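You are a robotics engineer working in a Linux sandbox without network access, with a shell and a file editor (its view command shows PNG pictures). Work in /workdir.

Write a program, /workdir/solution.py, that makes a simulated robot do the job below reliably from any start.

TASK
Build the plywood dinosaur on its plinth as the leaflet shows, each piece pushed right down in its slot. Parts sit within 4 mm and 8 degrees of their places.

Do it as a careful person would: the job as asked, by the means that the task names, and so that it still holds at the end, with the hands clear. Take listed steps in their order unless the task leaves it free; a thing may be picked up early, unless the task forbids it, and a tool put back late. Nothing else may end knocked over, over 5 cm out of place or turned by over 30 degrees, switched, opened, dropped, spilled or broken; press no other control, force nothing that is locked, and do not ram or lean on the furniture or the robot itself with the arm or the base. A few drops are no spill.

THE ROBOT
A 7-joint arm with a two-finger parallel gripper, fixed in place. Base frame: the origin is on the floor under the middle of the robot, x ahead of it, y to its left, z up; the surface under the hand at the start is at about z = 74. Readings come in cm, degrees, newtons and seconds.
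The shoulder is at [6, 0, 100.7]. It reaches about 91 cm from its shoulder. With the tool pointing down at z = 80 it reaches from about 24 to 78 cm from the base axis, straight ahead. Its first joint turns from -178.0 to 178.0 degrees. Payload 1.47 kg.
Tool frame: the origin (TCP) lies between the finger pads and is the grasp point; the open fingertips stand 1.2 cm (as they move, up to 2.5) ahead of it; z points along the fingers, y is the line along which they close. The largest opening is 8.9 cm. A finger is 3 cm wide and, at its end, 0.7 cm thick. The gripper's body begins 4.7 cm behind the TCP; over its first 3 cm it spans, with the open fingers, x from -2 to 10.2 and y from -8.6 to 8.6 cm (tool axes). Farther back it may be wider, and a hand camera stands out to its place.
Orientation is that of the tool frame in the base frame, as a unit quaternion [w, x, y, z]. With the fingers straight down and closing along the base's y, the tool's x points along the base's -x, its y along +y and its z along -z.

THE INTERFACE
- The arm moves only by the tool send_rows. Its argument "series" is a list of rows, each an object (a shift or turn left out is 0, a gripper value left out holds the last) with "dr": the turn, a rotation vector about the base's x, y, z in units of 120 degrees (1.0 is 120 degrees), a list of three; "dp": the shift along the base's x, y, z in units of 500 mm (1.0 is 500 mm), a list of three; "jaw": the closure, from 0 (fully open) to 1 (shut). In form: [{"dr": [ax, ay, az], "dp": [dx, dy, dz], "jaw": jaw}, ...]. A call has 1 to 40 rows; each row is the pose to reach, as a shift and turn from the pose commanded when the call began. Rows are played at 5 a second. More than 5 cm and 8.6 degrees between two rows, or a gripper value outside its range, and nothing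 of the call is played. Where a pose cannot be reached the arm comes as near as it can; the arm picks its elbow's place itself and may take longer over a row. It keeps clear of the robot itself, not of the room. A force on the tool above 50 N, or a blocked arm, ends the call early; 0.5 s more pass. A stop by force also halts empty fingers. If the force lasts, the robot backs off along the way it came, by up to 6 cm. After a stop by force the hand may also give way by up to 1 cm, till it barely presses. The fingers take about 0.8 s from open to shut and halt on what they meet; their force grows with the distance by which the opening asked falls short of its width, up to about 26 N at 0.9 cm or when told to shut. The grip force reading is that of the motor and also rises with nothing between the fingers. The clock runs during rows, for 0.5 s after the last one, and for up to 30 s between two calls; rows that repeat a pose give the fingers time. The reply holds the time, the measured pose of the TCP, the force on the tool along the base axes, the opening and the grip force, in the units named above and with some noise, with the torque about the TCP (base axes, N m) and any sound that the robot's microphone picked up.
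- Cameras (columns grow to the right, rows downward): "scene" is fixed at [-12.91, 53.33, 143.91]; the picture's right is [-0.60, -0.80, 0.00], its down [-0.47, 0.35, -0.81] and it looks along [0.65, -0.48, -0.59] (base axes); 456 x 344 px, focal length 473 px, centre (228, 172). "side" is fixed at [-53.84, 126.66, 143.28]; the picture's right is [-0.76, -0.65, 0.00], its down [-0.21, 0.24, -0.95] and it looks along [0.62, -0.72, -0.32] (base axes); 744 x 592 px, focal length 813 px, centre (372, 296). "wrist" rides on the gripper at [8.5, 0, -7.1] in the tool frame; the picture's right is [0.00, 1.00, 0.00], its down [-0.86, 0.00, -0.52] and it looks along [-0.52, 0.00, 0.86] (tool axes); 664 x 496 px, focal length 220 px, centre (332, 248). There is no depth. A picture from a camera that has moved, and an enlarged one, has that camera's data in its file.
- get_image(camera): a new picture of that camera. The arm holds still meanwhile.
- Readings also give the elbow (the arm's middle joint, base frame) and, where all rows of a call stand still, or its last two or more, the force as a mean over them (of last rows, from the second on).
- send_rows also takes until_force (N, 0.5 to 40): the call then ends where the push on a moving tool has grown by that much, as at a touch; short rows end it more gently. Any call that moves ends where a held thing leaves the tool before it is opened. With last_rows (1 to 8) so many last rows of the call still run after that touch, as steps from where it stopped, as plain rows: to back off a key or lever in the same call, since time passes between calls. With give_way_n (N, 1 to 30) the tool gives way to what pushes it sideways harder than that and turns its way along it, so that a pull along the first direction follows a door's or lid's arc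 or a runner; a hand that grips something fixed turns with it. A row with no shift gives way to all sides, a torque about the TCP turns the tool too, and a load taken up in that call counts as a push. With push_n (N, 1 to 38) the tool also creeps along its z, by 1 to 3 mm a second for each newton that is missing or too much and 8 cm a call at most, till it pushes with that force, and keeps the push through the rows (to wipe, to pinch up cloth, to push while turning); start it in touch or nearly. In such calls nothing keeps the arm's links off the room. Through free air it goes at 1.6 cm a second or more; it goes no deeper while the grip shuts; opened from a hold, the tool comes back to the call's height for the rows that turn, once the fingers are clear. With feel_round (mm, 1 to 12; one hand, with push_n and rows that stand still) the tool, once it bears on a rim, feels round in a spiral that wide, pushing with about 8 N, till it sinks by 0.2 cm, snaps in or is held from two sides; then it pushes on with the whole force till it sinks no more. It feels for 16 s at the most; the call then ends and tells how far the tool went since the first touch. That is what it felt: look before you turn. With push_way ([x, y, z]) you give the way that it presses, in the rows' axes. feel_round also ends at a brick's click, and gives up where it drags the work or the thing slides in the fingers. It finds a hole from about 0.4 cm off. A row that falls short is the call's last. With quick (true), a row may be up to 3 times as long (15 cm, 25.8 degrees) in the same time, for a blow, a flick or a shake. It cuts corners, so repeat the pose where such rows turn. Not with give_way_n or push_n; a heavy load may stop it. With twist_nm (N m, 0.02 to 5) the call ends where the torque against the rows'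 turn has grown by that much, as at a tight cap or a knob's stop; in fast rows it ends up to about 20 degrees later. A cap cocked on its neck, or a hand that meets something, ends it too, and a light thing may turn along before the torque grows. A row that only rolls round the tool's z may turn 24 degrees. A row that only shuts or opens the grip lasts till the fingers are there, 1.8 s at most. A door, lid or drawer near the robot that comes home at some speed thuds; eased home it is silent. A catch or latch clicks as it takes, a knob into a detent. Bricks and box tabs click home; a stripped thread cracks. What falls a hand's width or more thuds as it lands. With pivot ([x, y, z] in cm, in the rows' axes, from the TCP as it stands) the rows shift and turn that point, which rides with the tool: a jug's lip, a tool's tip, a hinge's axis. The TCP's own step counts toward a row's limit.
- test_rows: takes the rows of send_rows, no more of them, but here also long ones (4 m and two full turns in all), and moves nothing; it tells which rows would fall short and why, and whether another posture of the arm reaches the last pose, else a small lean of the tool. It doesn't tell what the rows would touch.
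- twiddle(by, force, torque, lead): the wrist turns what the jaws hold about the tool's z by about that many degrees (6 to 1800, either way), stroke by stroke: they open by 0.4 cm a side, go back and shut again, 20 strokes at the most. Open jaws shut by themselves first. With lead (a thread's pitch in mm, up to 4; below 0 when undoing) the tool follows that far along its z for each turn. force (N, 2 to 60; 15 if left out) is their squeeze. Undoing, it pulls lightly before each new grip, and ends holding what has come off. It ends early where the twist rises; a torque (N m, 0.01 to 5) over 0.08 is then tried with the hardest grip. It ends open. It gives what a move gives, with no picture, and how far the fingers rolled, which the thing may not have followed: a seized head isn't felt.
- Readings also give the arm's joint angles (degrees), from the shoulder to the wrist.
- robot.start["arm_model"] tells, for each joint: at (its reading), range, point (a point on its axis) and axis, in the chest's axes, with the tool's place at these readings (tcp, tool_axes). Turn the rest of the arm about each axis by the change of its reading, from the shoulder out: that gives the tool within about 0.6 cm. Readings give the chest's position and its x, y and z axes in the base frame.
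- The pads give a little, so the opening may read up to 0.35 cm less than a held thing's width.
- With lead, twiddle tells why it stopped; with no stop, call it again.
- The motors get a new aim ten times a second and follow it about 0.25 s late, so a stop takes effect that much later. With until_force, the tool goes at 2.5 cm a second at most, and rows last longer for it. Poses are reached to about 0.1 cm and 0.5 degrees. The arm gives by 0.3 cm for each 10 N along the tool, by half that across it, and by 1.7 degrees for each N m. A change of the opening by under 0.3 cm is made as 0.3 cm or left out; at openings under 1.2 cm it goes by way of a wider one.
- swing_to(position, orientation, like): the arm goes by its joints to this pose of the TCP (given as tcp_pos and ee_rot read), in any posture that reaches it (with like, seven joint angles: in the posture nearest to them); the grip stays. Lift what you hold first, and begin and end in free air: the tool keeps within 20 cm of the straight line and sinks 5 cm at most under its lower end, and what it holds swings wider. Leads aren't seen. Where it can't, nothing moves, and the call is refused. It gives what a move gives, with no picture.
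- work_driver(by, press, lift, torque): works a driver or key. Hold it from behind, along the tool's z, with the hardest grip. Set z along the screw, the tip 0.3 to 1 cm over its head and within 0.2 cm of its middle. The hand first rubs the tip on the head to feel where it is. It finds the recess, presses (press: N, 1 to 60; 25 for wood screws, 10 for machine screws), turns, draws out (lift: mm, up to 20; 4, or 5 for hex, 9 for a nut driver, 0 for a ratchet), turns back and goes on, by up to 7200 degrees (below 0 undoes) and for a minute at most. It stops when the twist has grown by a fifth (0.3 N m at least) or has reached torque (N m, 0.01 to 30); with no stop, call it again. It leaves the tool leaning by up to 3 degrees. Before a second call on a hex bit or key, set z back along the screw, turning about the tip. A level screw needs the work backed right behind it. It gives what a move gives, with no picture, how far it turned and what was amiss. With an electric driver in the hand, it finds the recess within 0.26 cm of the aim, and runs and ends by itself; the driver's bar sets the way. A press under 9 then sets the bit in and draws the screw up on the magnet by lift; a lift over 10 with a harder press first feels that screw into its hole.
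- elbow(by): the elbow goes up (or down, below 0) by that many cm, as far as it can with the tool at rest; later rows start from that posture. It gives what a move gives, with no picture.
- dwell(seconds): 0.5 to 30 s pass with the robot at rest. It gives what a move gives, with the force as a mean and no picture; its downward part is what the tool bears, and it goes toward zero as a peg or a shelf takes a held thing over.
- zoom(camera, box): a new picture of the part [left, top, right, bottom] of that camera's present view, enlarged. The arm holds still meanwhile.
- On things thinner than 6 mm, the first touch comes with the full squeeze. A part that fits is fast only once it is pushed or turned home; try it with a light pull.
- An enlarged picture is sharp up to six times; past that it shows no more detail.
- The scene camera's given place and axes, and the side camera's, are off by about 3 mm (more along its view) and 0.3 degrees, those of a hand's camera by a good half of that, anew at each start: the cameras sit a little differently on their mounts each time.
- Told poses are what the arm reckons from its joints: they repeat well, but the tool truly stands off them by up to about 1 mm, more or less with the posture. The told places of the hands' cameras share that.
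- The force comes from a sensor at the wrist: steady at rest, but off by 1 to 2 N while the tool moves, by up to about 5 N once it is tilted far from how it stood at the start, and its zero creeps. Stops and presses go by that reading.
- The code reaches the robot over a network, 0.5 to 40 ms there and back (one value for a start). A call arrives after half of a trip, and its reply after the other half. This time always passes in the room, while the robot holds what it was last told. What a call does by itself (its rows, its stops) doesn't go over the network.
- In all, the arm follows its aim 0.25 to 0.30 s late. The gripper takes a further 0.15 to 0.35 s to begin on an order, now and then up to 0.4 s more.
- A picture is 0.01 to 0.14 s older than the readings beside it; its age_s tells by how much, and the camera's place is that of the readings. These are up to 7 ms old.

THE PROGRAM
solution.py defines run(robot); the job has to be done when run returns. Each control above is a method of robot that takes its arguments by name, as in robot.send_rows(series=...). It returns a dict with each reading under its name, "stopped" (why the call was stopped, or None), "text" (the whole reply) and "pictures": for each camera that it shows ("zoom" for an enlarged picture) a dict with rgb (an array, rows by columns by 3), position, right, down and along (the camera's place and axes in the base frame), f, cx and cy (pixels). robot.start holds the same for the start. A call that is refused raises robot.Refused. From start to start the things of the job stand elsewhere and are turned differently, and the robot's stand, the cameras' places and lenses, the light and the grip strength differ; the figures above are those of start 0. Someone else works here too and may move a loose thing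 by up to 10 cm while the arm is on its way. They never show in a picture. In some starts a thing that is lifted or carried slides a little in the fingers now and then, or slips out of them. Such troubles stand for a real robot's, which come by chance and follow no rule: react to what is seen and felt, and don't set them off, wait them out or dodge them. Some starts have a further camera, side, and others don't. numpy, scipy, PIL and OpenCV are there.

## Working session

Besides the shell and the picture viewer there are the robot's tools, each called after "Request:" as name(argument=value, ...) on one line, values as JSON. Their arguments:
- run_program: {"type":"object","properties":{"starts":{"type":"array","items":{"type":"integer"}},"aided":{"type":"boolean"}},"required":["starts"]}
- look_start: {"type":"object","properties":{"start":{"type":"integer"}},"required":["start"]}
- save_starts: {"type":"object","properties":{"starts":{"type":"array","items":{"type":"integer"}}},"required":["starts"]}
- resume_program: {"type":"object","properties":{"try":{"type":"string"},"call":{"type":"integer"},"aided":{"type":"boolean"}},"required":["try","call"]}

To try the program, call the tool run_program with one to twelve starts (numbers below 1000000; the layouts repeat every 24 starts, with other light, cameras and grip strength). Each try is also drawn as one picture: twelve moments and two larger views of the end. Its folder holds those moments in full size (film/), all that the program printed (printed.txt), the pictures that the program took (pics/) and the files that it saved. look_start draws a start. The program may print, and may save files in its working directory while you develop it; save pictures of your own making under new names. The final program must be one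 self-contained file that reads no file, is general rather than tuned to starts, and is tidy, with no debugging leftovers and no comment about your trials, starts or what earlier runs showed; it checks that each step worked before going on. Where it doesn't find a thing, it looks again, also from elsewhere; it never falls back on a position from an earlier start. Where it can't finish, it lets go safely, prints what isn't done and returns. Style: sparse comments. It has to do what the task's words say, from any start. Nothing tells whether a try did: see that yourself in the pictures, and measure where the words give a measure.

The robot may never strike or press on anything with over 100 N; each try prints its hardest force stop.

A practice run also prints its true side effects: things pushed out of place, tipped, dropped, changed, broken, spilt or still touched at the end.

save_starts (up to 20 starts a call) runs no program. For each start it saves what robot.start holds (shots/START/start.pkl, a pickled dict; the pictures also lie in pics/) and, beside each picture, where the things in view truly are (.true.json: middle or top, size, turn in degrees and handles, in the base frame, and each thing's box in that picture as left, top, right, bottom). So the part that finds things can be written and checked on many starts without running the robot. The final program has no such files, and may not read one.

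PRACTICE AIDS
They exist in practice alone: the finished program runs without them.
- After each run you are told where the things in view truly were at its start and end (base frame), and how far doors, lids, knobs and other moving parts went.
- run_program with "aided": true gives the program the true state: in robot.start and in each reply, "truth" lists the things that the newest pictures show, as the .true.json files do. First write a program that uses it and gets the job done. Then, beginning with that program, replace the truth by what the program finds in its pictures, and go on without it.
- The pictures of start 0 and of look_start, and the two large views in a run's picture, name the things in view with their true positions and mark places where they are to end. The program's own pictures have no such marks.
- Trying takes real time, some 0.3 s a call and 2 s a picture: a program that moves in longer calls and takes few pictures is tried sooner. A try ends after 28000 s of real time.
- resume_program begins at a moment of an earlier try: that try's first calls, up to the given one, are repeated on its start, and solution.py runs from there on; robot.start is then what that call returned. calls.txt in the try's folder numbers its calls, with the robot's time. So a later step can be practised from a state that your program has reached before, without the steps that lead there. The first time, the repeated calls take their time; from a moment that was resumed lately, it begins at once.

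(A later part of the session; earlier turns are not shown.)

```bash
cd /workdir && cat src/h_grasp.py src/i_job.py src/j_scene.py
```

```text
# ---------------------------------------------------------------- choosing a grasp

TIP = 2.5


class Relief:
    """The heights of some bodies round a place, as seen from above."""
    CELL, SIZE = 0.25, 560

    def __init__(self, bodies, centre, floor):
        self.corner = centre[:2] - self.CELL * self.SIZE / 2
        self.fine = np.full((self.SIZE, self.SIZE), floor, np.float32)
        for body in bodies:
            p, T = body.shape.face_points(0.17), body.world
            p = apply(T, p[p[:, 3:] @ T[2, :3] > 0.05, :3])
            np.maximum.at(self.fine, self.cells(p), p[:, 2].astype(np.float32))
        self.near, self.coarse = [cv2.dilate(self.fine, np.ones((n, n), np.uint8)) for n in (5, 7)]

    def cells(self, points):
        return tuple(np.clip((points[..., i] - self.corner[i]) / self.CELL, 0, self.SIZE - 1).astype(int)
                     for i in (0, 1))

    def under(self, poses, points, heights):
        """For each pose, whether all the points that it carries stand above the heights."""
        p = np.float32(points) @ np.float32(poses[:, :3, :3].transpose(0, 2, 1)) + np.float32(poses[:, None, :3, 3])
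        return np.all(p[..., 2] > heights[self.cells(p)], 1)

    def clears(self, poses, points, lowest):
        """For each pose, whether the points, none taken as lower than lowest, keep well off the heights."""
        p = points @ poses[:, :3, :3].transpose(0, 2, 1) + poses[:, None, :3, 3]
        return np.all(np.maximum(p[..., 2], lowest) > self.near[self.cells(p)], 1)

    def admits(self, poses, width, tip=TIP, hollow=False):
        """At which of these poses the hand can come straight down; hollow leaves out what is between the fingers."""
        w = width / 2
        fingers = skin([(-1.75, 1.75, w + 0.85, tip - 2.8, tip + 0.25), (-0.9, 0.9, w + 1.5, tip - 1, tip - 0.6)], 0.4)
        palm = skin([(-1.3, 1.3, w + 2.4, -4, tip - 3.2), (-2.2, 2.2, max(6.2, w + 4.3), -7.5, -4.1),
                     (2.2, 10.2, 4.6, -7.5, -4.1), (-6.5, 10.2, 6.5, -16, -7.5), (-6.5, 6.5, 6.5, -30, -16)], 1.6)
        free = self.under(poses, fingers[np.abs(fingers[:, 1]) >= hollow * (w - 0.2)], self.fine)
        free[free] = self.under(poses[free], palm, self.coarse)
        return free


def skin(boxes, step):
    """Points on the ends and the x sides of boxes: x from, x to, half of y, z from, z to."""
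    def spaced(a, b):
        return np.linspace(a, b, int(np.ceil((b - a) / step)) + 1)
    points = []
    for x0, x1, y, z0, z1 in boxes:
        points += itertools.product(spaced(x0, x1), spaced(-y, y), [z1])
        points += itertools.product([x0, x1], spaced(-y, y), spaced(z0, z1)[:-1:2])
    return np.array(points)


def grasps(shape, push_x):
    """Hand poses in a piece's own frame and their costs; upright, deep and over push_x is cheap."""
    if 'grasps' not in shape.cache:
        face = shape.face_points(0.2)
        face = face[face[:, 4] > 0.5, :3]
        top = face[np.abs(face[:, 0] - push_x) < 1.6, 2].max()
        found = []
        for tilt, side, x, z in itertools.product(range(-72, 73, 9), (0, 180), push_x + np.arange(-3.5, 3.6, 0.5),
                                                  top - np.arange(0.4, 3.9, 0.2)):
            G = pose((x, 0, z), (0, tilt, 0)) @ at(yaw=side) @ DOWN @ at(z=-TIP)
            p = apply(inv(G), face)
            held = (np.abs(p[:, 0]) < 1.6) & (p[:, 2] < TIP)
            area = 0.04 * held.sum()
            if area > 1.8 and p[held, 2].min() > TIP - 3.3 and p[:, 2].min() > -4 and G[2, 0] > -0.5:
                lever = abs(face[held, 0].mean() - push_x)
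                found.append((abs(tilt) / 12 + 0.7 * lever + 12 / area, G))
        found.sort(key=lambda g: g[0])
        shape.cache['grasps'] = tuple(np.array(part) for part in zip(*found))
    return shape.cache['grasps']


def strips(shape):
    """Finger-wide strips over a piece, all ways round. Each gives a frame with z along the strip, and in
    that frame the piece's face points, their centre, and the points and normals of the rim within the strip."""
    face = shape.face_points(0.2)
    face = face[face[:, 4] > 0.5, :3] * [1, 0, 1]
    rim = shape.edge_points(0.09)
    rim = rim[rim[:, 10] > 0.5]
    for tilt, aside in itertools.product(range(-180, 180, 10), np.arange(-9, 9.1, 0.5)):
        S = pose(face.mean(0), (0, tilt, 0)) @ DOWN @ at(aside)
        p, r = apply(inv(S), face), apply(inv(S), rim[:, :3])
        inside = np.abs(r[:, 0]) < 1.6
        if np.any(np.abs(p[:, 0]) < 0.6):
            yield S, p, r[inside], rim[inside, 6:9] @ S[:3, :3]


class Pinch:
    """A grasp by the faces, from any side. The pad meets the rim at near, the piece ends at far (along the tool)."""

    def __init__(self, G, near, centre, far, cost, contact):
        self.G, self.near, self.centre, self.far, self.cost, self.contact = G, near, centre, far, cost, contact

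    def cost_at(self, seat):
        tilt = np.degrees(np.arccos(np.clip(-self.G[2, 2], -1, 1)))
        return tilt / 12 + 0.7 * abs(self.contact[0] - seat.push_x) if tilt < 62 else np.inf


def pinches(shape):
    if 'pinches' not in shape.cache:
        found = []
        for (S, p, rim, _), deep in itertools.product(strips(shape), (1.35, 2.3)):
            end = rim[:, 2].min() + deep
            held = p[(np.abs(p[:, 0]) < 1.6) & (p[:, 2] < end)]
            area, centre = 0.04 * len(held), p.mean(0)
            if area > 1.0 and p[:, 2].min() > end - TIP - 4:
                cost = 4 / area + 0.5 * abs(centre[0]) + 0.5 * abs(held[:, 0].mean())
                found += [Pinch(S @ at(z=end - TIP, yaw=side), TIP - deep, centre[2] - end + TIP,
                                p[:, 2].max() - end + TIP, cost, apply(S, held.mean(0))) for side in (0, 180)]
        shape.cache['pinches'] = found
    return shape.cache['pinches']


def rim_holds(points, rim, normals, half):
    """Where fingers that reach half to either side can close on the rim within a strip: cost and both ends."""
    inside = np.abs(rim[:, 0]) < half
    rim, normals = rim[inside], normals[inside]
    z = np.sort(np.r_[points[np.abs(points[:, 0]) < half + 0.3, 2], rim[:, 2]])
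    cuts = np.flatnonzero(np.diff(z) > 2.2)
    for low, high in itertools.product(z[np.r_[0, cuts + 1]], z[np.r_[cuts, -1]]) if len(rim) else []:
        within = (rim[:, 2] >= low) & (rim[:, 2] <= high)
        if not 1 < high - low < 8.15 or not within.any():
            continue
        ends = rim[within, 2].min(), rim[within, 2].max()
        touch = [within & (np.abs(rim[:, 2] - e) < 0.06) for e in ends]
        a, b = [rim[t, 0] for t in touch]
        skew = np.arctan2(max(0, a.min() - b.max(), b.min() - a.max()), ends[1] - ends[0])
        slant = max(np.arcsin(np.abs(normals[t, 0]).min()) * (np.abs(rim[t, 0]).max() > min(half - 0.1, 2 * half - 1))
                    for t in touch)
        lever = np.linalg.norm(points.mean(0) - [(a.mean() + b.mean()) / 2, 0, sum(ends) / 2])
        if max(skew, slant) < np.radians(25) and ends[1] - ends[0] > 1:
            yield (np.degrees(skew + slant) / 8 + lever / 2 + 1 / (0.4 + max(np.ptp(a), np.ptp(b)))
                   + max(high - low - 7, 0)), ends


def clasps(shape):
    """Grasps by the rim: cost, width, and the hand's pose from over the face at +y and from over the other.
    A hand that leans holds the rim with a corner of each fingertip."""
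    if 'clasps' not in shape.cache:
        found = []
        for (S, points, rim, normals), lean in itertools.product(strips(shape), (0, 22, 42)):
            a = np.radians(lean)
            half = min(1.6, shape.thick / np.sin(2 * a + 1e-6))
            for (cost, ends), side in itertools.product(rim_holds(points, rim, normals, half), (1, -1)[:1 + (lean > 0)]):
                width = ends[1] - ends[0]
                hand = (pose((side * (shape.thick * np.tan(a) - half), 0, shape.thick / 2), (0, side * lean, 0))
                        @ at(1.6 * side, 0, -finger_tip(width)))
                found.append((cost + lean / 15, width,
                              [S @ pose((0, 0, sum(ends) / 2), (turn, 0, 0)) @ hand for turn in (-90, 90)]))
        shape.cache['clasps'] = tuple(np.array(part) for part in zip(*found))
    return shape.cache['clasps']


# ---------------------------------------------------------------- the leaflet

FOOT = 0.8
STEPS = [('wide leg', 'narrow leg', 'fern'), ('backbone',), ('head',), ('small rib', 'large rib'),
         ('yellow plate', 'orange plate'), ('tail spikes',)]


class Seat:
    """A piece's place on its base, how far it slides in, and where along it a push is borne."""

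    def __init__(self, kind, base, local, depth, push_x=0.0):
        self.kind, self.base, self.local, self.depth, self.push_x = kind, base, local, depth, push_x
        self.piece, self.seen = None, False
        self.step = next((i for i, kinds in enumerate(STEPS) if kind in kinds), None)
        self.turns = (0,) if kind in ('backbone', 'head') else (0, 180)
        # A firm push on the neck or the tail would tip the backbone out of its legs.
        self.delicate = kind in ('head', 'tail spikes')
        self.touch = 1.0 if self.delicate else 3.0
        self.play = (0, 0, 0, 1, 0.3, 0.3) if kind == 'backbone' else (0, 0, 0, 2.5, 2.5, 2.5)

    @property
    def world(self):
        return self.base.piece.world @ self.local

    def miss(self):
        """How far the piece is off its place, and by how much it is turned."""
        D, middle = inv(self.world) @ self.piece.world, self.piece.shape.middle
        return np.linalg.norm(apply(D, middle) - middle), np.linalg.norm(turn_of(D))

    def sits(self):
        far, turn = self.miss()
        return far < 0.27 and turn < (1.2 if self.kind == 'backbone' else 5.5)


def footing(base):
    seat = Seat(base.name, None, None, 0)
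    seat.piece = base
    return seat


def seating(plinth):
    ground = footing(plinth)
    seats = [Seat('wide leg', ground, at(5, 0, FOOT, 90), 2 - FOOT),
             Seat('narrow leg', ground, at(-10, 0, FOOT, 90), 2 - FOOT),
             Seat('fern', ground, at(11.8, -4.2, FOOT), 2 - FOOT)]
    bone = Seat('backbone', ground, at(-2.5, 0, FOOT + 5), 3.1, 1.0)
    ribs = [Seat(kind, bone, at(x, 0, z, 90), 3.2) for kind, x, z in (
        ('small rib', -5, 1.5), ('large rib', 0, 1.8), ('large rib', 5, 2.2), ('small rib', 10, 2.6))]
    plates = [Seat(kind, rib, at(x, 0, z, 90), 2.3) for rib in ribs for x in (-1.8, 1.8)
              for kind, z in [('yellow plate', 4.7) if rib.kind == 'small rib' else ('orange plate', 6.1)]]
    spikes = [Seat('tail spikes', bone, at(x, 0, z, 90), 2.1) for x, z in ((17, 4.0), (21.2, 3.8))]
    return seats + [bone, Seat('head', bone, at(-15, 0, 3.3), 1.3, -0.2)] + ribs + plates + spikes


# ---------------------------------------------------------------- what is where

TABLE_BELOW_SHOULDER = 26.7

# Spreads of a pose: x, y, z, and the turns about them.
ON_TABLE = (0.4, 0.4, 0.08, 0.08, 0.08, 1.5)
IN_SLOT = (0.08, 0.04, 0.04, 0.8, 0.5, 0.5)
IN_HAND = (0.3, 0.05, 0.3, 0.3, 3.0, 0.3)
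WOBBLE = (0.06, 0.06, 0.06, 0.04, 0.04, 0.04)


class Scene:
    """The model of the kit, kept up with the cameras."""

    def __init__(self, robot):
        self.arm = Arm(robot)
        self.eyes = Eyes(robot, self.arm)
        self.table = Body('table', local=at(z=self.arm.shoulder[2] - TABLE_BELOW_SHOULDER))
        self.hold = Body('hold', parent=self.arm.hand)
        self.bodies = []
        self.seats = []
        self.origins = {}
        self.rng = np.random.default_rng(0)

    @property
    def floor(self):
        return self.table.local[2, 3]

    @property
    def yard(self):
        """The sides of the convex patch that the robot and the kit's bases span."""
        corners = [apply(b.world, b.shape.corners)[:, :2] for b in self.bases()]
        return ConvexHull(np.vstack(corners + [self.arm.shoulder[:2]])).equations

    def bases(self):
        return [b for b in self.bodies if b.shape.colour in ('blue', 'rack')]

    def family(self, root):
        return [b for b in self.bodies if root in b.chain()]

    def root(self, body):
        return body.chain()[-2]

    def group(self, name):
        root = Body(name, SHAPES[name], self.table)
        return [root] + [Body(kind, SHAPES[kind], root, at(x, y, z)) for kind, x, y, z in STOCK.get(name, [])]

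    def level(self, root):
        """The root's pose, set flat on the table."""
        return at(*root.local[:2, 3], 0, heading(root.local[:3, 0]))

    def around(self, body, margin):
        corners = apply(body.world, body.shape.corners)
        return np.vstack([corners + d for d in margin * np.vstack([np.eye(3), -np.eye(3)])])

    def locate(self, views, group, centre, span, facing=None, least=0.3):
        """Looks for a group all over the pictures and leaves it where it fits best."""
        root = group[0]
        others = [b for b in self.bodies if b not in group]
        size = np.ptp(root.shape.corners[:, :2], axis=0)
        small = size.max() < 12
        before, root.local = root.local, np.eye(4)
        found = []
        for T in sightings(views, root, group, others, centre, span, 0.6 if small else 1.0, facing):
            root.put(self.table, T)
            spans = (1.2, 1.2, 0, 0, 0, 15) if small else (*np.maximum(size / 10, 1.8), 0, 0, 0, 5)
            search(views, group, others + group, root, spans)
            refine(views, group, others + group, {root: (1, 1, 0, 0, 0, 4)}, (6, 3))
            fits = match(views, group, others + group), colour_match(views, group, others + group)
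            debug('  candidate', root.name, root.world[:2, 3], heading(root.world[:3, 0]), np.array(fits))
            found.append((fits[0] + fits[1], fits, root.local))
        _, fits, T = max(found, key=lambda f: f[0], default=(0, (0, 0), None))
        good = min(fits) > least and sum(fits) > 0.85
        root.local = T if good else before
        if good:
            self.origins[root] = root.middle
        return good

    def lookout(self, bearing, roll, radius=48, lean=0, frame=None):
        height = max(self.floor + 29, self.cruise())
        width = None if self.family(self.hold) else 2.6
        self.arm.travel(self.arm.from_polar([radius, bearing, height, roll, 0, -lean, 0]), height, width)
        return self.eyes.picture('wrist') if frame is None else self.eyes.zoom('wrist', frame)

    def cruise(self, goal=None):
        """The height above which the hand and its load, turned as now or as at the goal, are clear of everything."""
        tops = [apply(b.world, b.shape.corners)[:, 2].max() for b in self.bodies
                if self.hold not in b.chain() and b.name != 'leaflet']
        hand = self.arm.pose
        points = [[[10, 0, -4], [0, 7, -4], [0, -7, -4], [0, 0, 4]]]
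        points += [apply(inv(hand) @ b.world, b.shape.corners) for b in self.family(self.hold)]
        hang = max(-np.min(np.vstack(points) @ T[2, :3]) for T in (hand, hand if goal is None else goal))
        return max(tops, default=self.floor) + 3 + max(hang, 4)

    def survey(self):
        """Finds the kit; if a part of it isn't seen, all is looked at again from other sides."""
        arm, eyes = self.arm, self.eyes
        views = [eyes.view(camera, picture) for camera, picture in eyes.first.items()]
        ahead = np.array([apply(at(*arm.shoulder[:2], self.floor, a), [r, 0, 0])
                          for r in range(30, 72, 2) for a in range(-30, 91, 2)])
        for view in views:
            view.mount.white = table_tint([view], ahead)
        centre = arm.shoulder + [25, 15, 0]
        plinth = self.group('plinth')
        bearing = heading(plinth[0].middle - arm.shoulder) if self.locate(views, plinth, centre, 70) else 30
        for roll, radius in ((90, 48), (45, 54), (130, 42)):
            views += [self.lookout(bearing + 32, roll, radius), self.lookout(bearing, 0, radius, 2700 / roll + 15),
                      self.lookout(bearing - 32, -roll, radius)]
            self.bodies, missing = [], []
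            for name in ('plinth', 'rib rack', 'plate rack', 'backbone rack', 'head'):
                group = self.group(name)
                if self.locate(views, group, centre, 75):
                    self.bodies += group
                    self.calibrate(views)
                else:
                    missing.append(name)
            debug('match', missing, [round(match([v], self.bodies, self.bodies), 2) for v in views], show=(views, self.bodies))
            if not missing:
                self.seats = seating(self.bodies[0])
                leaflet = self.group('leaflet')
                if self.locate(views, leaflet, self.bodies[0].middle, 45, bearing, 0.6):
                    self.bodies += leaflet
                debug('leaflet', len(self.bodies), show=(views, self.bodies))
                return
            if 'plinth' not in missing:
                bearing = heading(self.bodies[0].middle - arm.shoulder)
            views = [eyes.picture(camera) for camera in eyes.fixed]
        raise Trouble('the %s was not found' % missing[0])

    def calibrate(self, views):
        """Fits the cameras' mounts and the table's height to the things found so far."""
        free = {v.slack: WOBBLE for v in views if v.mount.name == 'wrist'}
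        free.update({m: (0.2,) * 6 if name == 'wrist' else (0.4,) * 3 + (0.3,) * 3
                     for name, m in self.eyes.mounts.items()})
        free[self.table] = (0, 0, 0.5, 0, 0, 0)
        prior = {node: node.rest for node in free}
        free.update({b: (1, 1, 0, 0, 0, 3) for b in self.bodies if b.parent is self.table})
        refine(views, self.bodies, self.bodies, free, (8, 5, 3, 2, 2), prior)
        debug('calibrated table %.2f' % self.floor, list(self.eyes.mounts))

    def shows(self, views, piece):
        """Whether the better half of the pictures shows a piece as it is modelled."""
        scores = [match([v], [piece], self.bodies) + colour_match([v], [piece], self.bodies) for v in views]
        return np.mean(sorted(scores)[len(views) // 2:]) > 1.0

    def fit_either(self, views, node, near, far, spreads, turns=(0,)):
        """Fits node within the near spans, or within the far ones where that matches clearly better."""
        group, start, fits = self.family(node), node.local, []
        for spans, blur, turn in [(near, 2.5, 0)] + [(far, 4.0, turn) for turn in turns]:
            node.local = start @ pose(turn=(0, turn, 0))
            search(views, group, self.bodies, node, spans, blur)
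            refine(views, group, self.bodies, {node: spreads}, (3 * blur, 4, 2))
            fits.append((match(views, group, self.bodies) - 0.1 * bool(fits), node.local))
            if max(f[0] for f in fits) > (0.75 if len(fits) == 1 else 0.5):
                break
        debug('  either', [round(f[0], 2) for f in fits])
        node.local = max(fits, key=lambda f: f[0])[1]

    def fit(self, views, root):
        """Fits a group, its pieces one by one, and what the hand holds."""
        group, held = self.family(root), self.family(self.hold)
        debug(dump=(self, views, root))
        free = {**{b: IN_SLOT for b in group}, root: ON_TABLE}
        free.update({v.slack: WOBBLE for v in views if v.mount.name != 'wrist'})
        prior = {**{b: b.rest for b in group}, root: self.level(root)}
        if held:
            free[self.hold] = IN_HAND
            self.fit_either(views, self.hold, (0.5, 0, 0.5, 0, 5, 0), (1.5, 0, 3.2, 0, 14, 0), IN_HAND,
                            (0, 25, -25))
        search(views, group, self.bodies, root, (0.3, 0.3, 0, 0, 0, 1), 2.5)
        refine(views, group + held, self.bodies, free, (8, 4, 2), prior)

    def relocate(self, root):
        """Looks from above for a group that is no longer where it was."""
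        arm = self.arm
        group = self.family(root)
        radius, bearing = arm.polar(at(*root.middle) @ DOWN)[:2]
        views = []
        for roll in (60, -60, 0):
            views.append(self.lookout(bearing + roll / 8, roll, np.clip(radius, 40, 55)))
            views += [self.eyes.picture(camera) for camera in self.eyes.fixed[:1] if roll == 60]
            if self.locate(views, group, root.middle, 16 if roll else 40):
                debug('RELOCATED', root.name, show=(views, self.bodies))
                return
        if root in self.bases():
            raise Trouble('the %s was not found again' % root.name)
        self.find(root, root.middle)

    def set_loose(self, piece, T):
        """Enters a piece that lies or stands anyhow; one that is nearly flat on a level is laid quite flat."""
        T = T @ at(*piece.shape.middle)
        flat = pose(turn=np.degrees(np.cross(T[:3, 1] * np.sign(T[2, 1]), UP)))[:3, :3] @ T[:3, :3]
        for level in (0, 1.8, 2.0):
            z = self.floor + level + piece.shape.thick / 2
            if abs(T[2, 1]) > 0.9975 and abs(T[2, 3] - z) < 0.1 + 0.15 * (level == 0):
                T[:3, :3], T[2, 3] = flat, z
        piece.parent = Body('loose', None, self.table, inv(self.table.world) @ T)
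        piece.local = piece.rest = at(*-piece.shape.middle)

    def look_round(self, place, turn, frame=None):
        """Pictures of a place from three sides and from the fixed cameras."""
        arm, eyes = self.arm, self.eyes
        radius, bearing = arm.polar(at(*place) @ DOWN)[:2]
        bearings = [heading(b.middle - arm.shoulder) for b in self.bases()]
        views = []
        for side in (1, 0, -1) if arm.polar(arm.pose)[3] > 0 else (-1, 0, 1):
            toward = np.clip(bearing + 8 * side, min(bearings) - 3, max(bearings) + 3)
            views.append(self.lookout(toward, 80 * side + turn, np.clip(radius - 6 * abs(side), 34, 58), frame=frame))
            if len(views) == 1:
                views += [eyes.picture(c) if frame is None else eyes.zoom(c, frame) for c in eyes.fixed]
        return views

    def find(self, piece, place, close=False):
        """Looks for a piece that has got away near a place: widely, then closely, and from other sides each time."""
        guesses = [piece.world]
        self.bodies.remove(piece)
        piece.parent = self.table
        for seat in self.seats:
            seat.piece = None if seat.piece is piece else seat.piece
        size = np.linalg.norm(piece.shape.high - piece.shape.low)
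        for span, turn in [(0, 0)] * close + [(26, 0), (26, 35), (50, -35), (50, 0)]:
            near = place
            if span:
                views = self.look_round(place, turn)
                debug(dump=(self, views, piece, place))
                share, T = Hunt(views, piece.shape, self.bodies, place, self.floor).best(span)
                debug('  hunted %.2f' % share, apply(T, piece.shape.middle), T[:3, 1], show=(views, self.bodies + [Body('', piece.shape, None, T)]))
                near, guesses = apply(T, piece.shape.middle), [T]
            views = self.look_round(near, turn, near + (size / 2 + 4) * np.vstack([np.eye(3), -np.eye(3)]))
            debug(dump=(self, views, piece, near))
            share, T = Hunt(views, piece.shape, self.bodies, near, self.floor).best(size / 4 + 4, guesses)
            debug('  FOUND %.2f' % share, apply(T, piece.shape.middle), T[:3, 1], show=(views, self.bodies + [Body('', piece.shape, None, T)]))
            if share > 0.47:
                self.set_loose(piece, T)
                self.bodies.append(piece)
                return
        raise Trouble('the %s has fallen and was not found' % piece.name)

    def spot(self, piece):
        """Fits a loose piece from close by; tells whether it is still there."""
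        views = self.eyes.close_up(self.around(piece, 2), [piece], self.bodies)
        flat = abs(piece.world[2, 1]) > 0.9999
        spreads = (0.3, 0.04, 0.3, 0.2, 3, 0.2) if flat else (0.2, 0.2, 0.2, 1.5, 1.5, 1.5)
        before = piece.parent.local
        self.fit_either(views, piece.parent, (0.3, 0.2 * (not flat), 0.3, 0, 4, 0), (1.2, 0, 1.2, 0, 15, 0), spreads)
        debug('  spot', offset(before, piece.parent.local), scores(self, views, piece, piece), show=(views, self.bodies))
        return match(views, [piece], self.bodies) > 0.4
```

```bash
cd /workdir && cat src/k_plan.py src/ka_rescue.py
```

```text
# ---------------------------------------------------------------- thinking ahead

LEEWAY = 4.2
AWKWARD = 6.0


def opening(piece):
    return piece.shape.thick + 2.0


class Planner(Scene):
    def relief(self, without):
        return Relief([b for b in self.bodies if not set(without) & set(b.chain())], self.bodies[0].middle, self.floor)

    def strain(self, poses, rise):
        """The arm's strain; infinite, too, where the wrist would leave the kit's space, which is known to be free."""
        wrist = poses[:, :2, 3] - WRIST_BACK * poses[:, :2, 2]
        free = np.all(wrist @ self.yard[:, :2].T + self.yard[:, 2] < 5, 1)
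        inward = -np.sum(poses[:, :2, 2] * unit(poses[:, :2, 3] - self.arm.shoulder[:2]), 1)
        return np.where(free, self.arm.strain(poses, rise) + 4 * np.maximum(inward - 0.17, 0), np.inf)

    def plan(self, piece, goals, push_x=0.0, moving=None):
        """The cheapest grasp that suits the piece's place and one of the goals: cost, grasp, goal's number."""
        costs, poses = grasps(piece.shape, push_x)
        costs = costs + self.strain(piece.world @ poses, 9.5) / 2
        totals = np.array([costs + self.strain(T @ poses, 7) for T in goals])
        here = Relief([b for b in self.bodies if b is not piece], piece.middle, self.floor)
        there = self.relief([moving or piece])

        def test(k, i):
            free = here.admits(piece.world @ poses[i], opening(piece))
            free[free] = there.admits(np.array(goals)[k[free]] @ poses[i[free]], piece.shape.thick + 1.2)
            return free

        best = cheapest(totals, test)
        return (totals[best], poses[best[1]], best[0]) if best else (np.inf, None, 0)

    def overhung(self, piece):
        """Whether something stands in the way of lifting the piece straight up."""
        relief = self.relief([self.root(piece)])
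        return not relief.clears(piece.world[None], piece.shape.face_points(0.4)[:, :3], self.floor + 2.3)[0]

    def spares(self, seat):
        return [b for b in self.bodies if b.name == seat.kind and all(s.piece is not b for s in self.seats)]

    def choose(self, seat):
        """The piece that is easiest to bring to a seat: cost, piece, grasp and the turn at the seat."""
        options = []
        for piece in [seat.piece] if seat.piece else self.spares(seat):
            goals = [seat.world @ at(yaw=turn) for turn in seat.turns]
            cost, G, k = (np.inf, None, 0) if piece.loose or self.overhung(piece) else self.plan(piece, goals, seat.push_x)
            options.append((cost, piece, G, seat.turns[k]))
        return min(options, key=lambda o: o[0])

    def rehearse(self, rack):
        """Builds the rest in thought; gives the cost of the most awkward grasp at this rack."""
        saved = [(b, b.parent, b.local) for b in self.bodies]
        empty = [seat for seat in self.seats if seat.piece is None]
        worst = 0.0
        for seat in empty:
            piece = self.spares(seat)[0]
            if self.root(piece) is rack:
                cost, piece = self.choose(seat)[:2]
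                worst = max(worst, min(cost, 20))
            seat.piece, piece.parent, piece.local = piece, seat.base.piece, seat.local
        for seat in empty:
            seat.piece = None
        for body, parent, local in saved:
            body.parent, body.local = parent, local
        return worst

    def free_to_slide(self, roots, shift):
        points = np.vstack([apply(b.world, b.shape.face_points(0.5)[:, :3]) for r in roots for b in self.family(r)])
        steps = np.array([at(*shift * k) for k in (0.5, 1)])
        return self.relief(roots).clears(steps, points, self.floor + 0.1).all()

    def best_shift(self, rack):
        """What to slide and by how much, within the rack's leeway, so that all its pieces can be had."""
        best = (self.rehearse(rack) - 0.7, [], None)
        debug('rehearsed', rack.name, '%.1f' % (best[0] + 0.7))
        if best[0] < AWKWARD - 0.7:
            return best[1:]
        head = [b for b in self.bodies if b.name == 'head' and b.parent is self.table]
        inward = heading(self.arm.shoulder - rack.middle)
        aside = rack.middle - self.bodies[0].middle
        before = rack.local
        for far, angle in itertools.product((LEEWAY, 0.7 * LEEWAY), sorted(range(-100, 101, 20), key=abs)):
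            shift = (self.origins[rack] - rack.middle + apply(at(yaw=inward + angle), [far, 0, 0])) * [1, 1, 0]
            roots = [rack] if self.free_to_slide([rack], shift) else head + [rack]
            if best[0] < 4.5 or (abs(angle) > 50 and shift @ aside < 0) or not self.free_to_slide(roots, shift):
                continue
            rack.local = moved(before, shift)
            cost = self.rehearse(rack) + 0.5 * (len(roots) - 1)
            rack.local = before
            if cost < best[0]:
                best = (cost, roots, shift)
        debug('best shift', '%.1f' % best[0], [r.name for r in best[1]], best[2])
        return best[1:]

    def handle(self, root, shift):
        """The piece and grasp by which a group is best slid."""
        options = []
        for piece in self.family(root)[1:] or [root]:
            cost, G, _ = self.plan(piece, [moved(piece.world, shift)], moving=root)
            lever = abs(np.cross(piece.middle - root.middle, unit(shift))[2])
            options.append((cost + 0.3 * lever + 20 * self.overhung(piece), piece, G))
        return min(options, key=lambda o: o[0])[1:]


# ---------------------------------------------------------------- plans for a piece that has fallen

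def about(point, turn):
    return pose(point, turn) @ pose(-np.array(point))


class Scoop:
    """A pinch for which the lower finger first slips under the piece's edge and tips it up by an angle.
    All poses are the hand's, in the frame that it would have if it simply gripped the piece where it lies."""

    def __init__(self, pinch, angle, side, thick):
        self.pinch, self.angle = pinch, angle
        deep, a = TIP - pinch.near, np.radians(angle)
        self.width = thick / np.cos(a) + deep * np.tan(a) + (0.9 if angle else 1.6)
        drop = 0.9 * (self.width - thick) / 2 if angle else 0
        turn = (side * angle, 0, 0)
        self.under = about((0, -side * thick / 2, pinch.near), turn) @ at(y=side * drop)
        self.ready = at(z=-deep * np.cos(a) - 0.6) @ self.under
        self.raised = about((0, -side * thick / 2, pinch.far), turn)


class Rescuer(Planner):
    def seatable(self, piece, seat):
        """For each pinch, the cost of seating the piece with it, and the turn at the seat."""
        options = pinches(piece.shape)
        poses = np.array([p.G for p in options])
        costs = np.array([p.cost_at(seat) for p in options]) + [
            self.strain(seat.world @ at(yaw=turn) @ poses, 7) for turn in seat.turns]
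        there = self.relief([piece])
        for cost, turn in zip(costs, seat.turns):
            i = np.flatnonzero(np.isfinite(cost))
            cost[i[~there.admits(seat.world @ at(yaw=turn) @ poses[i] @ at(z=0.3), piece.shape.thick + 1.2)]] = np.inf
        return costs.min(0), np.array(seat.turns)[costs.argmin(0)]

    def scoopable(self, relief, scoop, frames):
        """The strain of a scoop at each of the frames, infinite where the hand has no room."""
        stages = [frames @ S for S in (scoop.under, scoop.ready, scoop.raised)]
        strain = self.strain(stages[0], 12) + np.where(stages[0][:, 2, 2] < -0.55, 0, np.inf)
        for poses in stages:
            i = np.flatnonzero(np.isfinite(strain))
            strain[i[~relief.admits(poses[i], scoop.width, TIP - 0.15, True)]] = np.inf
        return strain

    def best_scoop(self, piece, costs):
        """The best way to get the piece between the pads from where it lies: cost, scoop, the pinch's number."""
        options, relief = pinches(piece.shape), self.relief([piece])
        frames = piece.world @ np.array([p.G for p in options])
        slope = np.degrees(np.arcsin(np.abs(frames[:, 2, 1]).clip(0, 1)))
        angles = np.array([0, 15, 25, 35, 45, 52])[:, None]
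        steep = -frames[:, 2, 2] * np.cos(np.radians(angles)) + np.abs(frames[:, 2, 1]) * np.sin(np.radians(angles))
        totals = costs + [p.cost for p in options] + angles / 30 + 3 * (1 - steep)
        totals[(steep < 0.55) | ((angles > 0) & (slope < 40))] = np.inf
        for k, i in zip(*np.unravel_index(np.argsort(totals, axis=None)[:1500], totals.shape)):
            scoop = Scoop(options[i], angles[k, 0], np.sign(frames[i, 2, 1]), piece.shape.thick)
            if np.isfinite(totals[k, i]) and np.isfinite(self.scoopable(relief, scoop, frames[i:i + 1])[0]):
                return totals[k, i], scoop, i
        return np.inf, None, 0

    def berths(self, piece, pinch, side, relief):
        """Places where the piece can lie on a base with the pinch's edge sticking out, ready to be scooped:
        cost, base and the piece's pose. side tells which finger is the upper one."""
        shape, found = piece.shape, []
        jut = min(pinch.centre - pinch.near - 0.6, 3.4)
        lying = pose((0, 0, shape.thick / 2), (0, 90, 0)) @ at(z=-jut - pinch.near, yaw=side * 90)
        points = apply(inv(pinch.G), shape.face_points(0.3)[:, :3] * [1, 0, 1])
        for base, quarter in itertools.product(self.bases() if jut > 1.15 else [], range(4)):
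            depth, length = base.shape.high[:2][::(-1) ** quarter]
            edge = base.world @ at(z=base.shape.high[2], yaw=90 * quarter) @ at(-depth)
            along = np.arange(-(length // 1) + 1, length // 1)
            frames = np.array([edge @ at(y=y) @ lying for y in along])
            strain = self.scoopable(relief, Scoop(pinch, 45, side, shape.thick), frames)
            for y, F, cost in zip(along, frames, strain):
                p = apply(at(y=y) @ lying, points)
                borne = p[(p[:, 0] > 0) & (p[:, 0] < 2 * depth) & (np.abs(p[:, 1]) < length), :2]
                if np.isfinite(cost) and len(borne) > 9 and relief.clears(F[None], points, self.floor)[0]:
                    hull = cv2.convexHull(np.float32(borne))
                    margin = cv2.pointPolygonTest(hull, tuple(p.mean(0)[:2]), True)
                    if margin > 0.3 and borne[:, 0].max() > p[:, 0].max() - 0.7:
                        lean = F[:3, 2] @ unit((F[:3, 3] - self.arm.shoulder) * [1, 1, 0])
                        found.append((cost - 0.5 * lean + 0.3 / margin + 0.03 * abs(y), base, F @ inv(pinch.G)))
        return found

    def best_clasp(self, piece, costs, whim):
        """The best way to carry a lying piece by its rim to a berth: cost, width, grasp, base, the piece's pose."""
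        relief, options = self.relief([piece]), pinches(piece.shape)
        up = np.sign(piece.world[2, 1])
        clasp_costs, widths, poses = clasps(piece.shape)
        poses = poses[:, int(up < 0)]
        hands = piece.world @ poses
        clasp_costs = clasp_costs + whim * self.rng.random(len(poses)) + self.strain(hands, 12) + np.where(hands[:, 2, 2] < -0.6, 0, np.inf)

        def room(hand, width):
            poses = np.array([hand, hand @ at(z=-2.5)])
            return relief.admits(poses, min(width + 1.4, 8.9), finger_tip(width) - 0.55, True).all()

        order = np.argsort(clasp_costs)[:np.isfinite(clasp_costs).sum()]
        usable = list(itertools.islice((i for i in order if room(hands[i], widths[i])), 300))
        costs = costs + [p.cost if p.near > 1 else np.inf for p in options]
        berths = []
        for k in np.argsort(costs)[:16 * bool(usable)]:
            if np.isfinite(costs[k]):
                side = up * np.sign(options[k].G[1, 1])
                berths += [(costs[k] + c, base, T) for c, base, T in self.berths(piece, options[k], side, relief)]
        if not berths:
            return None
        berths = sorted(berths, key=lambda b: b[0])[:150]
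        totals = np.array([cost + clasp_costs[usable] + self.strain(T @ poses[usable], 10) for cost, _, T in berths])
        for k, j in zip(*np.unravel_index(np.argsort(totals, axis=None)[:2500], totals.shape)):
            i, (_, base, T) = usable[j], berths[k]
            if np.isfinite(totals[k, j]) and room(T @ poses[i], widths[i]):
                return totals[k, j], widths[i], poses[i], base, T
```

```bash
cd /workdir && cat src/l_job.py
```

```text
# ---------------------------------------------------------------- the job

HOVER = 1.6


class Job(Rescuer):
    def __init__(self, robot):
        super().__init__(robot)
        self.crowded, self.failures, self.gripped, self.source = True, 0, 0.0, None

    def look(self, piece, root, frame):
        """Fits a group from close by; tells whether it is where it was thought to be."""
        views = self.eyes.close_up(frame, [piece], self.bodies)
        before = self.hold.local, root.world, piece.local
        self.fit(views, root)
        debug('  fit hold', offset(before[0], self.hold.local), 'root', offset(before[1], root.world)[[0, 1, 2, 5]], 'piece', offset(before[2], piece.local), scores(self, views, piece, root), show=(views, self.bodies))
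        group = self.family(root)
        return views, match(views[:1], group, self.bodies) > 0.42 or match(views, group, self.bodies) > 0.6

    def take(self, piece, G):
        """Looks at a piece from just above and grips it; tells whether it is between the fingers."""
        arm, root = self.arm, self.root(piece)
        debug('take', piece.name, apply(G, [0, 0, TIP]), G[:3, 2], arm.polar(piece.world @ G))
        top = apply(piece.world, piece.shape.corners)[:, 2].max()
        rise = top + 2.5 - apply(piece.world @ G, [0, 0, TIP])[2]
        arm.travel(moved(piece.world @ G, rise * UP), self.cruise(piece.world @ G), opening(piece))
        views, there = self.look(piece, root, self.around(piece, 3))
        if not (there and self.shows(views, piece)):
            place = piece.middle
            self.relocate(root)
            self.crowded = True
            if there and not piece.loose and np.linalg.norm(piece.middle - place) < 0.5:
                self.find(piece, place, True)
            return False
        arm.settle()
        arm.line(moved(piece.world @ G, (rise - 1.5) * UP))
        if not arm.line(piece.world @ G, 0.5, until_force=4):
            return False
        arm.grip(0)
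        if abs(arm.width - piece.shape.thick) > 0.3:
            arm.grip(opening(piece))
            return False
        return True

    def lift(self, piece, G):
        self.hold.local = at(z=TIP - 1) @ inv(pose(turn=turn_of(G)))
        piece.parent, piece.local = self.hold, inv(G @ self.hold.local)
        self.gripped, self.source = self.arm.width, self.arm.pose
        self.arm.line(moved(self.arm.aim, 2.5 * UP), 0.8)

    def let_go(self, piece):
        self.arm.grip(piece.shape.thick + 1.2)
        self.arm.line(moved(self.arm.aim, 5 * UP), 1.5, rest=1)

    def slide(self, root, shift):
        arm = self.arm
        piece, G = self.handle(root, shift)
        if G is None or not self.take(piece, G):
            return False
        start = arm.pose
        arm.line(moved(arm.aim, shift), 0.4, until_force=14)
        root.local = moved(root.local, (arm.pose - start)[:3, 3] * [1, 1, 0])
        debug('slid', (arm.pose - start)[:3, 3], arm.force)
        self.let_go(piece)
        views = self.eyes.close_up(self.around(root, 2), [root], self.bodies)
        search(views, self.family(root), self.bodies, root, (0.8, 0.8, 0, 0, 0, 5), 2.5)
        self.fit(views, root)
        debug('  now off by', root.middle - self.origins[root], scores(self, views, piece, root), show=(views, self.bodies))
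        return True

    def make_room(self):
        """Slides a rack a little where a piece is out of reach or would end up under the dinosaur."""
        self.crowded = False
        for rack in [b for b in self.bodies if b.name in ('rib rack', 'plate rack')]:
            for _ in range(3):
                roots, shift = self.best_shift(rack)
                if not roots or np.linalg.norm(shift) < 0.5:
                    break
                all(self.slide(root, shift) for root in roots)

    def align(self, piece, seat, turn):
        """Brings the held piece just over its slot, and gives the hand's pose with the piece home."""
        arm, root = self.arm, self.root(seat.base.piece)
        hover, unseen = seat.depth + HOVER, 0

        def target():
            return seat.world @ at(yaw=turn) @ inv(piece.world) @ arm.pose

        for attempt in range(8):
            goal = moved(target(), hover * UP)
            if np.linalg.norm((goal - arm.pose)[:2, 3]) > 2:
                arm.travel(goal, self.cruise(goal), radius=39 if piece.name == 'backbone' else None,
                           touch=seat.touch + 1)
            else:
                arm.line(goal, 1.0, rest=1, until_force=seat.touch + 1)
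            if abs(arm.width - self.gripped) > 0.3 + 0.2 * (self.gripped - piece.shape.thick):
                raise Slip('the %s slipped from the fingers' % piece.name)
            frame = np.vstack([self.around(piece, 1), apply(seat.world, piece.shape.corners) - UP])
            views, there = self.look(piece, root, frame)
            arm.settle()
            if not there:
                self.relocate(root)
                self.crowded = True
            elif not self.shows(views, piece) and unseen < 2:
                debug('UNSEEN')
                hover, unseen = hover + 1.5, unseen + 1
            else:
                error = offset(arm.pose, moved(target(), hover * UP))
                if np.linalg.norm(error[:3]) < 0.45 and np.linalg.norm(error[3:]) < 2 + 0.8 * attempt:
                    return target()
        raise Trouble('the %s could not be lined up with its slot' % piece.name)

    def insert(self, home, seat, height):
        """Lowers the piece into its slot from a height, and works it in with small circles where it catches."""
        arm = self.arm
        step, sink = (0.06, 0.15) if seat.delicate else (0.15, 0.3)

        def gap():
            return (arm.pose - home)[2, 3]

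        calm = arm.force
        if not arm.line(moved(home, height * UP), 0.3, rest=2, until_force=seat.touch + 1) and gap() > seat.depth:
            return False
        radii, last = [0.14, 0.2, 0.28], np.inf
        for _ in range(7):
            arm.line(moved(arm.aim, -(gap() + (0 if seat.delicate else 0.2)) * UP), step, rest=1,
                     until_force=seat.touch)
            debug('  gap', (arm.pose - home)[:3, 3], arm.force - calm)
            stalled = last - gap() < 0.25
            radii = radii[1:] if stalled else radii
            if gap() < (0.55 if stalled else 0.22) or not radii:
                break
            last, centre = gap(), arm.aim
            turns = np.linspace(0, 1, 25)[1:]
            end = moved(centre, -sink * UP)
            arm.play([moved(centre, apply(at(yaw=1080 * k), [radii[0], 0, -sink * k])) for k in turns] + [end] * 2)
            debug('  wiggled %.2f' % radii[0], (arm.pose - home)[:3, 3], arm.force - calm)
            arm.line(moved(end, 0.015 * (arm.force - calm)))
        return gap() < 0.55

    def place(self, piece, seat, turn):
        arm = self.arm
        for _ in range(4):
            home = self.align(piece, seat, turn)
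            if self.insert(home, seat, seat.depth + 0.3):
                piece.put(seat.base.piece, seat.world)
                seat.piece = piece
                return self.let_go(piece)
            debug('NOT IN')
            arm.line(moved(arm.aim, (seat.depth + HOVER - (arm.pose - home)[2, 3]) * UP), 0.5)
        raise Trouble('the %s does not go into its slot' % piece.name)

    def amiss(self, views, seats):
        """Fits the pieces of these seats one by one, and gives the seats where they don't sit or aren't seen."""
        found = []
        for seat in seats:
            seat.piece.local = seat.local
            self.fit_either(views, seat.piece, seat.play, (0.2, 0, 1.3, 0, 5, 0), IN_SLOT)
            seat.seen = self.shows(views, seat.piece)
            debug('  check', seat.kind, np.array(seat.miss()), scores(self, views, seat.piece, seat.piece)[:2 * len(views)])
            if not (seat.seen and seat.sits()):
                found.append(seat)
        debug('AMISS' if found else 'seated', [s.kind for s in found], show=(views, self.bodies))
        return found

    def inspect(self, seats):
        """Like amiss, from all round."""
        plinth = self.bodies[0]
        for _ in range(3):
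            frame = np.vstack([self.around(seat.piece, 2) for seat in seats])
            views = self.look_round(frame.mean(0), 0, frame)
            self.fit(views, plinth)
            if match(views, self.family(plinth), self.bodies) > 0.45:
                return self.amiss(views, seats)
            self.relocate(plinth)
        raise Trouble('the dinosaur could not be checked')

    def press(self, seat):
        """Grips a piece that stands proud or askew, or one that sits on it, and works it down."""
        for piece in self.family(seat.piece):
            G = self.plan(piece, [piece.world], seat.push_x * (piece is seat.piece))[1]
            if G is not None and self.take(piece, G):
                home = seat.world @ inv(seat.piece.world) @ self.arm.pose
                self.insert(home, seat, max((self.arm.pose - home)[2, 3], 0) + 0.3)
                seat.piece.local = seat.local
                return self.let_go(piece)

    def mend(self, seats):
        """Looks these seats over and presses down what doesn't sit; a piece that has left its seat is found."""
        for attempt in range(3):
            seats = self.inspect(seats)
            if not seats:
                return
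            seat = seats[0]
            debug('MEND', seat.kind, seat.seen, seat.miss())
            if seat.seen and attempt < 2:
                self.press(seat)
            elif self.family(seat.piece)[1:]:
                break
            else:
                return self.find(seat.piece, seat.piece.middle, True)
        raise Trouble('the %s does not sit right' % seat.kind)

    def withdraw(self, width, back):
        self.arm.grip(width)
        self.arm.line(back, 0.5, until_force=4)
        self.arm.line(moved(self.arm.aim, 4 * UP), 1.5)

    def scoop(self, piece, scoop):
        """Gets a loose piece between the pads and lifts it; tells whether that worked."""
        arm, G = self.arm, scoop.pinch.G
        debug('SCOOP', piece.name, scoop.angle, TIP - scoop.pinch.near, G[:3, 2], arm.polar(piece.world @ G @ scoop.ready))
        above = moved(piece.world @ G @ scoop.ready, 2.5 * UP)
        if not (arm.travel(above, self.cruise(above), scoop.width) and self.spot(piece)):
            return False
        arm.settle()
        F = piece.world @ G
        ready = F @ scoop.ready
        arm.line(moved(ready, 0.7 * UP), 0.6, rest=1, until_force=3)
        arm.settle()
        if not arm.line(ready, 0.1, rest=1, until_force=2):
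            short = (arm.pose - ready)[2, 3] + 0.1
            debug('  short', short)
            if short > 0.6:
                return False
            F = moved(F, short * UP)
            arm.line(F @ scoop.ready)
        arm.line(F @ scoop.under, 0.2, rest=1, until_force=3)
        arm.grip(0)
        arm.line(F @ scoop.raised, 0.3, rest=1)
        if abs(arm.width - piece.shape.thick) > 0.3:
            self.withdraw(scoop.width, arm.aim @ at(z=-2.5))
            return False
        self.lift(piece, G)
        return True

    def clasp(self, piece, width, G):
        """Grips a lying piece by its rim with the very fingertips and lifts it; tells whether that worked."""
        arm, wide = self.arm, min(width + 1.4, 8.9)
        debug('CLASP', piece.name, width, G[:3, 3], G[:3, 1], arm.polar(piece.world @ G))
        above = moved(piece.world @ G @ at(z=-2.5), UP)
        if not (arm.travel(above, self.cruise(above), wide) and self.spot(piece)):
            return False
        arm.settle()
        H = piece.world @ G
        arm.line(H @ at(z=-2.5), rest=1)
        arm.settle()
        # The fingertips come forward as they close.
        stroke = finger_tip(width) - finger_tip(wide)
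        arm.line(H @ at(z=stroke - piece.shape.thick - 0.3), 0.5, until_force=3)
        arm.line(H @ at(z=stroke + 0.25), 0.1, rest=1, until_force=2)
        deep = offset(H, arm.pose)[2] - stroke
        debug('  deep', deep)
        if deep > -0.4:
            arm.line(H @ at(z=min(deep, 0.15) - 0.08), rest=1)
            arm.grip(0)
            if abs(arm.width - width) < 0.5 + 0.1 * width:
                self.lift(piece, G)
                return True
        self.withdraw(wide, H @ at(z=-2.5))
        return False

    def set_down(self, piece, base, T):
        """Lowers the held piece onto a base till it touches, at about the pose T."""
        arm = self.arm
        home = self.align(piece, Seat(piece.name, footing(base), inv(base.world) @ T, 0.2), 0)
        arm.line(moved(home, 0.6 * UP), 0.4, until_force=3)
        arm.line(moved(home, -0.5 * UP), 0.1, until_force=2)
        debug('  set down', (arm.pose - home)[:3, 3])
        arm.line(moved(arm.aim, 0.04 * UP))

    def rescue(self, piece, seat, whim):
        """Takes one step toward holding a loose piece fit for its seat; gives the turn at the seat once it does.
        A piece that lies flat is first laid on a base with its edge sticking out, one that stands the wrong
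        way up is first laid flat. whim varies the choice after a failure."""
        arm, options = self.arm, pinches(piece.shape)
        costs, turns = self.seatable(piece, seat)
        noise = whim * self.rng.random(len(costs))
        cost, scoop, i = self.best_scoop(piece, costs + noise)
        carry = self.best_clasp(piece, costs + noise, whim) if cost > 5 else None
        debug('rescue', cost, carry and carry[0], dump=(self, piece, seat))
        if carry and carry[0] + 3 < cost:
            _, width, G, base, T = carry
            if self.clasp(piece, width, G):
                self.set_down(piece, base, T)
                self.set_loose(piece, moved(piece.world, (T - piece.world)[2, 3] * UP))
                self.withdraw(min(width + 1.4, 8.9), moved(arm.aim, UP))
                if self.spot(piece):
                    return
        elif scoop:
            if self.scoop(piece, scoop):
                return turns[i]
        else:
            scoop = self.best_scoop(piece, noise + [0 if p.centre - p.near > 1.8 else np.inf for p in options])[1]
            berths = [(*b, side) for side in (1, -1) if scoop
                      for b in self.berths(piece, scoop.pinch, side, self.relief([piece]))]
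            if not berths:
                raise Blocked('the fallen %s cannot be gripped where it lies' % piece.name)
            _, base, T, side = min(berths, key=lambda b: b[0])
            if self.scoop(piece, scoop):
                back, G = Scoop(scoop.pinch, 45, side, piece.shape.thick), scoop.pinch.G
                self.set_down(piece, base, T @ G @ back.raised @ inv(G))
                F = piece.world @ G @ inv(back.raised)
                self.set_loose(piece, F @ inv(G))
                arm.grip(back.width)
                arm.line(moved(F @ back.under, 0.2 * UP), 0.3, until_force=3)
                self.withdraw(back.width, moved(F @ back.ready, 0.2 * UP))
                self.failures -= 1
        self.find(piece, piece.middle, True)
        self.failures += 1

    def fetch(self, seat):
        """One try at getting hold of a piece for a seat, fallen ones first: the piece and its turn at the seat."""
        spares = self.spares(seat)
        for piece in [b for b in spares if b.loose]:
            try:
                return piece, self.rescue(piece, seat, self.failures)
            except Blocked:
                if len(spares) == 1:
                    raise
        _, piece, G, turn = self.choose(seat)
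        if G is None:
            raise Blocked('no grasp suits the %s' % piece.name)
        if not self.take(piece, G):
            return piece, None
        self.lift(piece, G)
        return piece, turn

    def fill(self, seat):
        """Brings a piece to a seat, whatever happens to it on the way, and sees that it sits."""
        self.failures = 0
        for _ in range(16):
            try:
                if self.crowded:
                    self.make_room()
                piece, turn = self.fetch(seat)
                if turn is None:
                    continue
                self.place(piece, seat, turn)
                views, _ = self.look(piece, self.bodies[0], self.around(piece, 2))
                doubtful = self.amiss(views, [s for s in (seat.base, seat) if s.base])
                return self.mend(doubtful) if doubtful else None
            except Slip:
                debug('SLIPPED', self.arm.pose[:3, 3], self.arm.width)
                for piece in self.family(self.hold):
                    self.find(piece, self.arm.pose[:3, 3])
                if seat.piece:
                    return
        raise Blocked('the %s could not be picked up' % seat.kind)

    def advance(self):
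        """Fills one seat of the leaflet's first unfinished step."""
        empty = [seat for seat in self.seats if seat.piece is None]
        ready = [seat for seat in empty if seat.step == empty[0].step]
        for seat in ready[:-1]:
            debug('=====', seat.kind)
            with contextlib.suppress(Blocked):
                return self.fill(seat)
        debug('=====', ready[-1].kind)
        self.fill(ready[-1])

    def build(self):
        self.survey()
        for _ in range(2 * len(self.seats)):
            if not all(seat.piece for seat in self.seats):
                self.advance()
                continue
            debug('===== final')
            self.mend(self.seats)
            if all(seat.piece for seat in self.seats):
                return
        raise Trouble('pieces keep coming out')

    def stand_clear(self):
        """Sets down what the hand holds where it came from, and rises."""
        arm = self.arm
        if self.family(self.hold):
            with contextlib.suppress(Trouble, Slip):
                arm.travel(moved(self.source, -UP), self.cruise(self.source))
            arm.grip(arm.width + 1.2)
        arm.line(moved(arm.aim, max(self.cruise() - arm.aim[2, 3], 0) * UP), 2.0)


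def run(robot):
    job = Job(robot)
    try:
        job.build()
        print('The dinosaur is built.')
    except (Trouble, Slip, robot.Refused) as trouble:
        debug('TROUBLE', trouble)
        print('Not finished: %s.' % trouble)
        print('Still to be fitted:', ', '.join(s.kind for s in job.seats if not s.piece) if job.seats else 'all')
    job.stand_clear()
```

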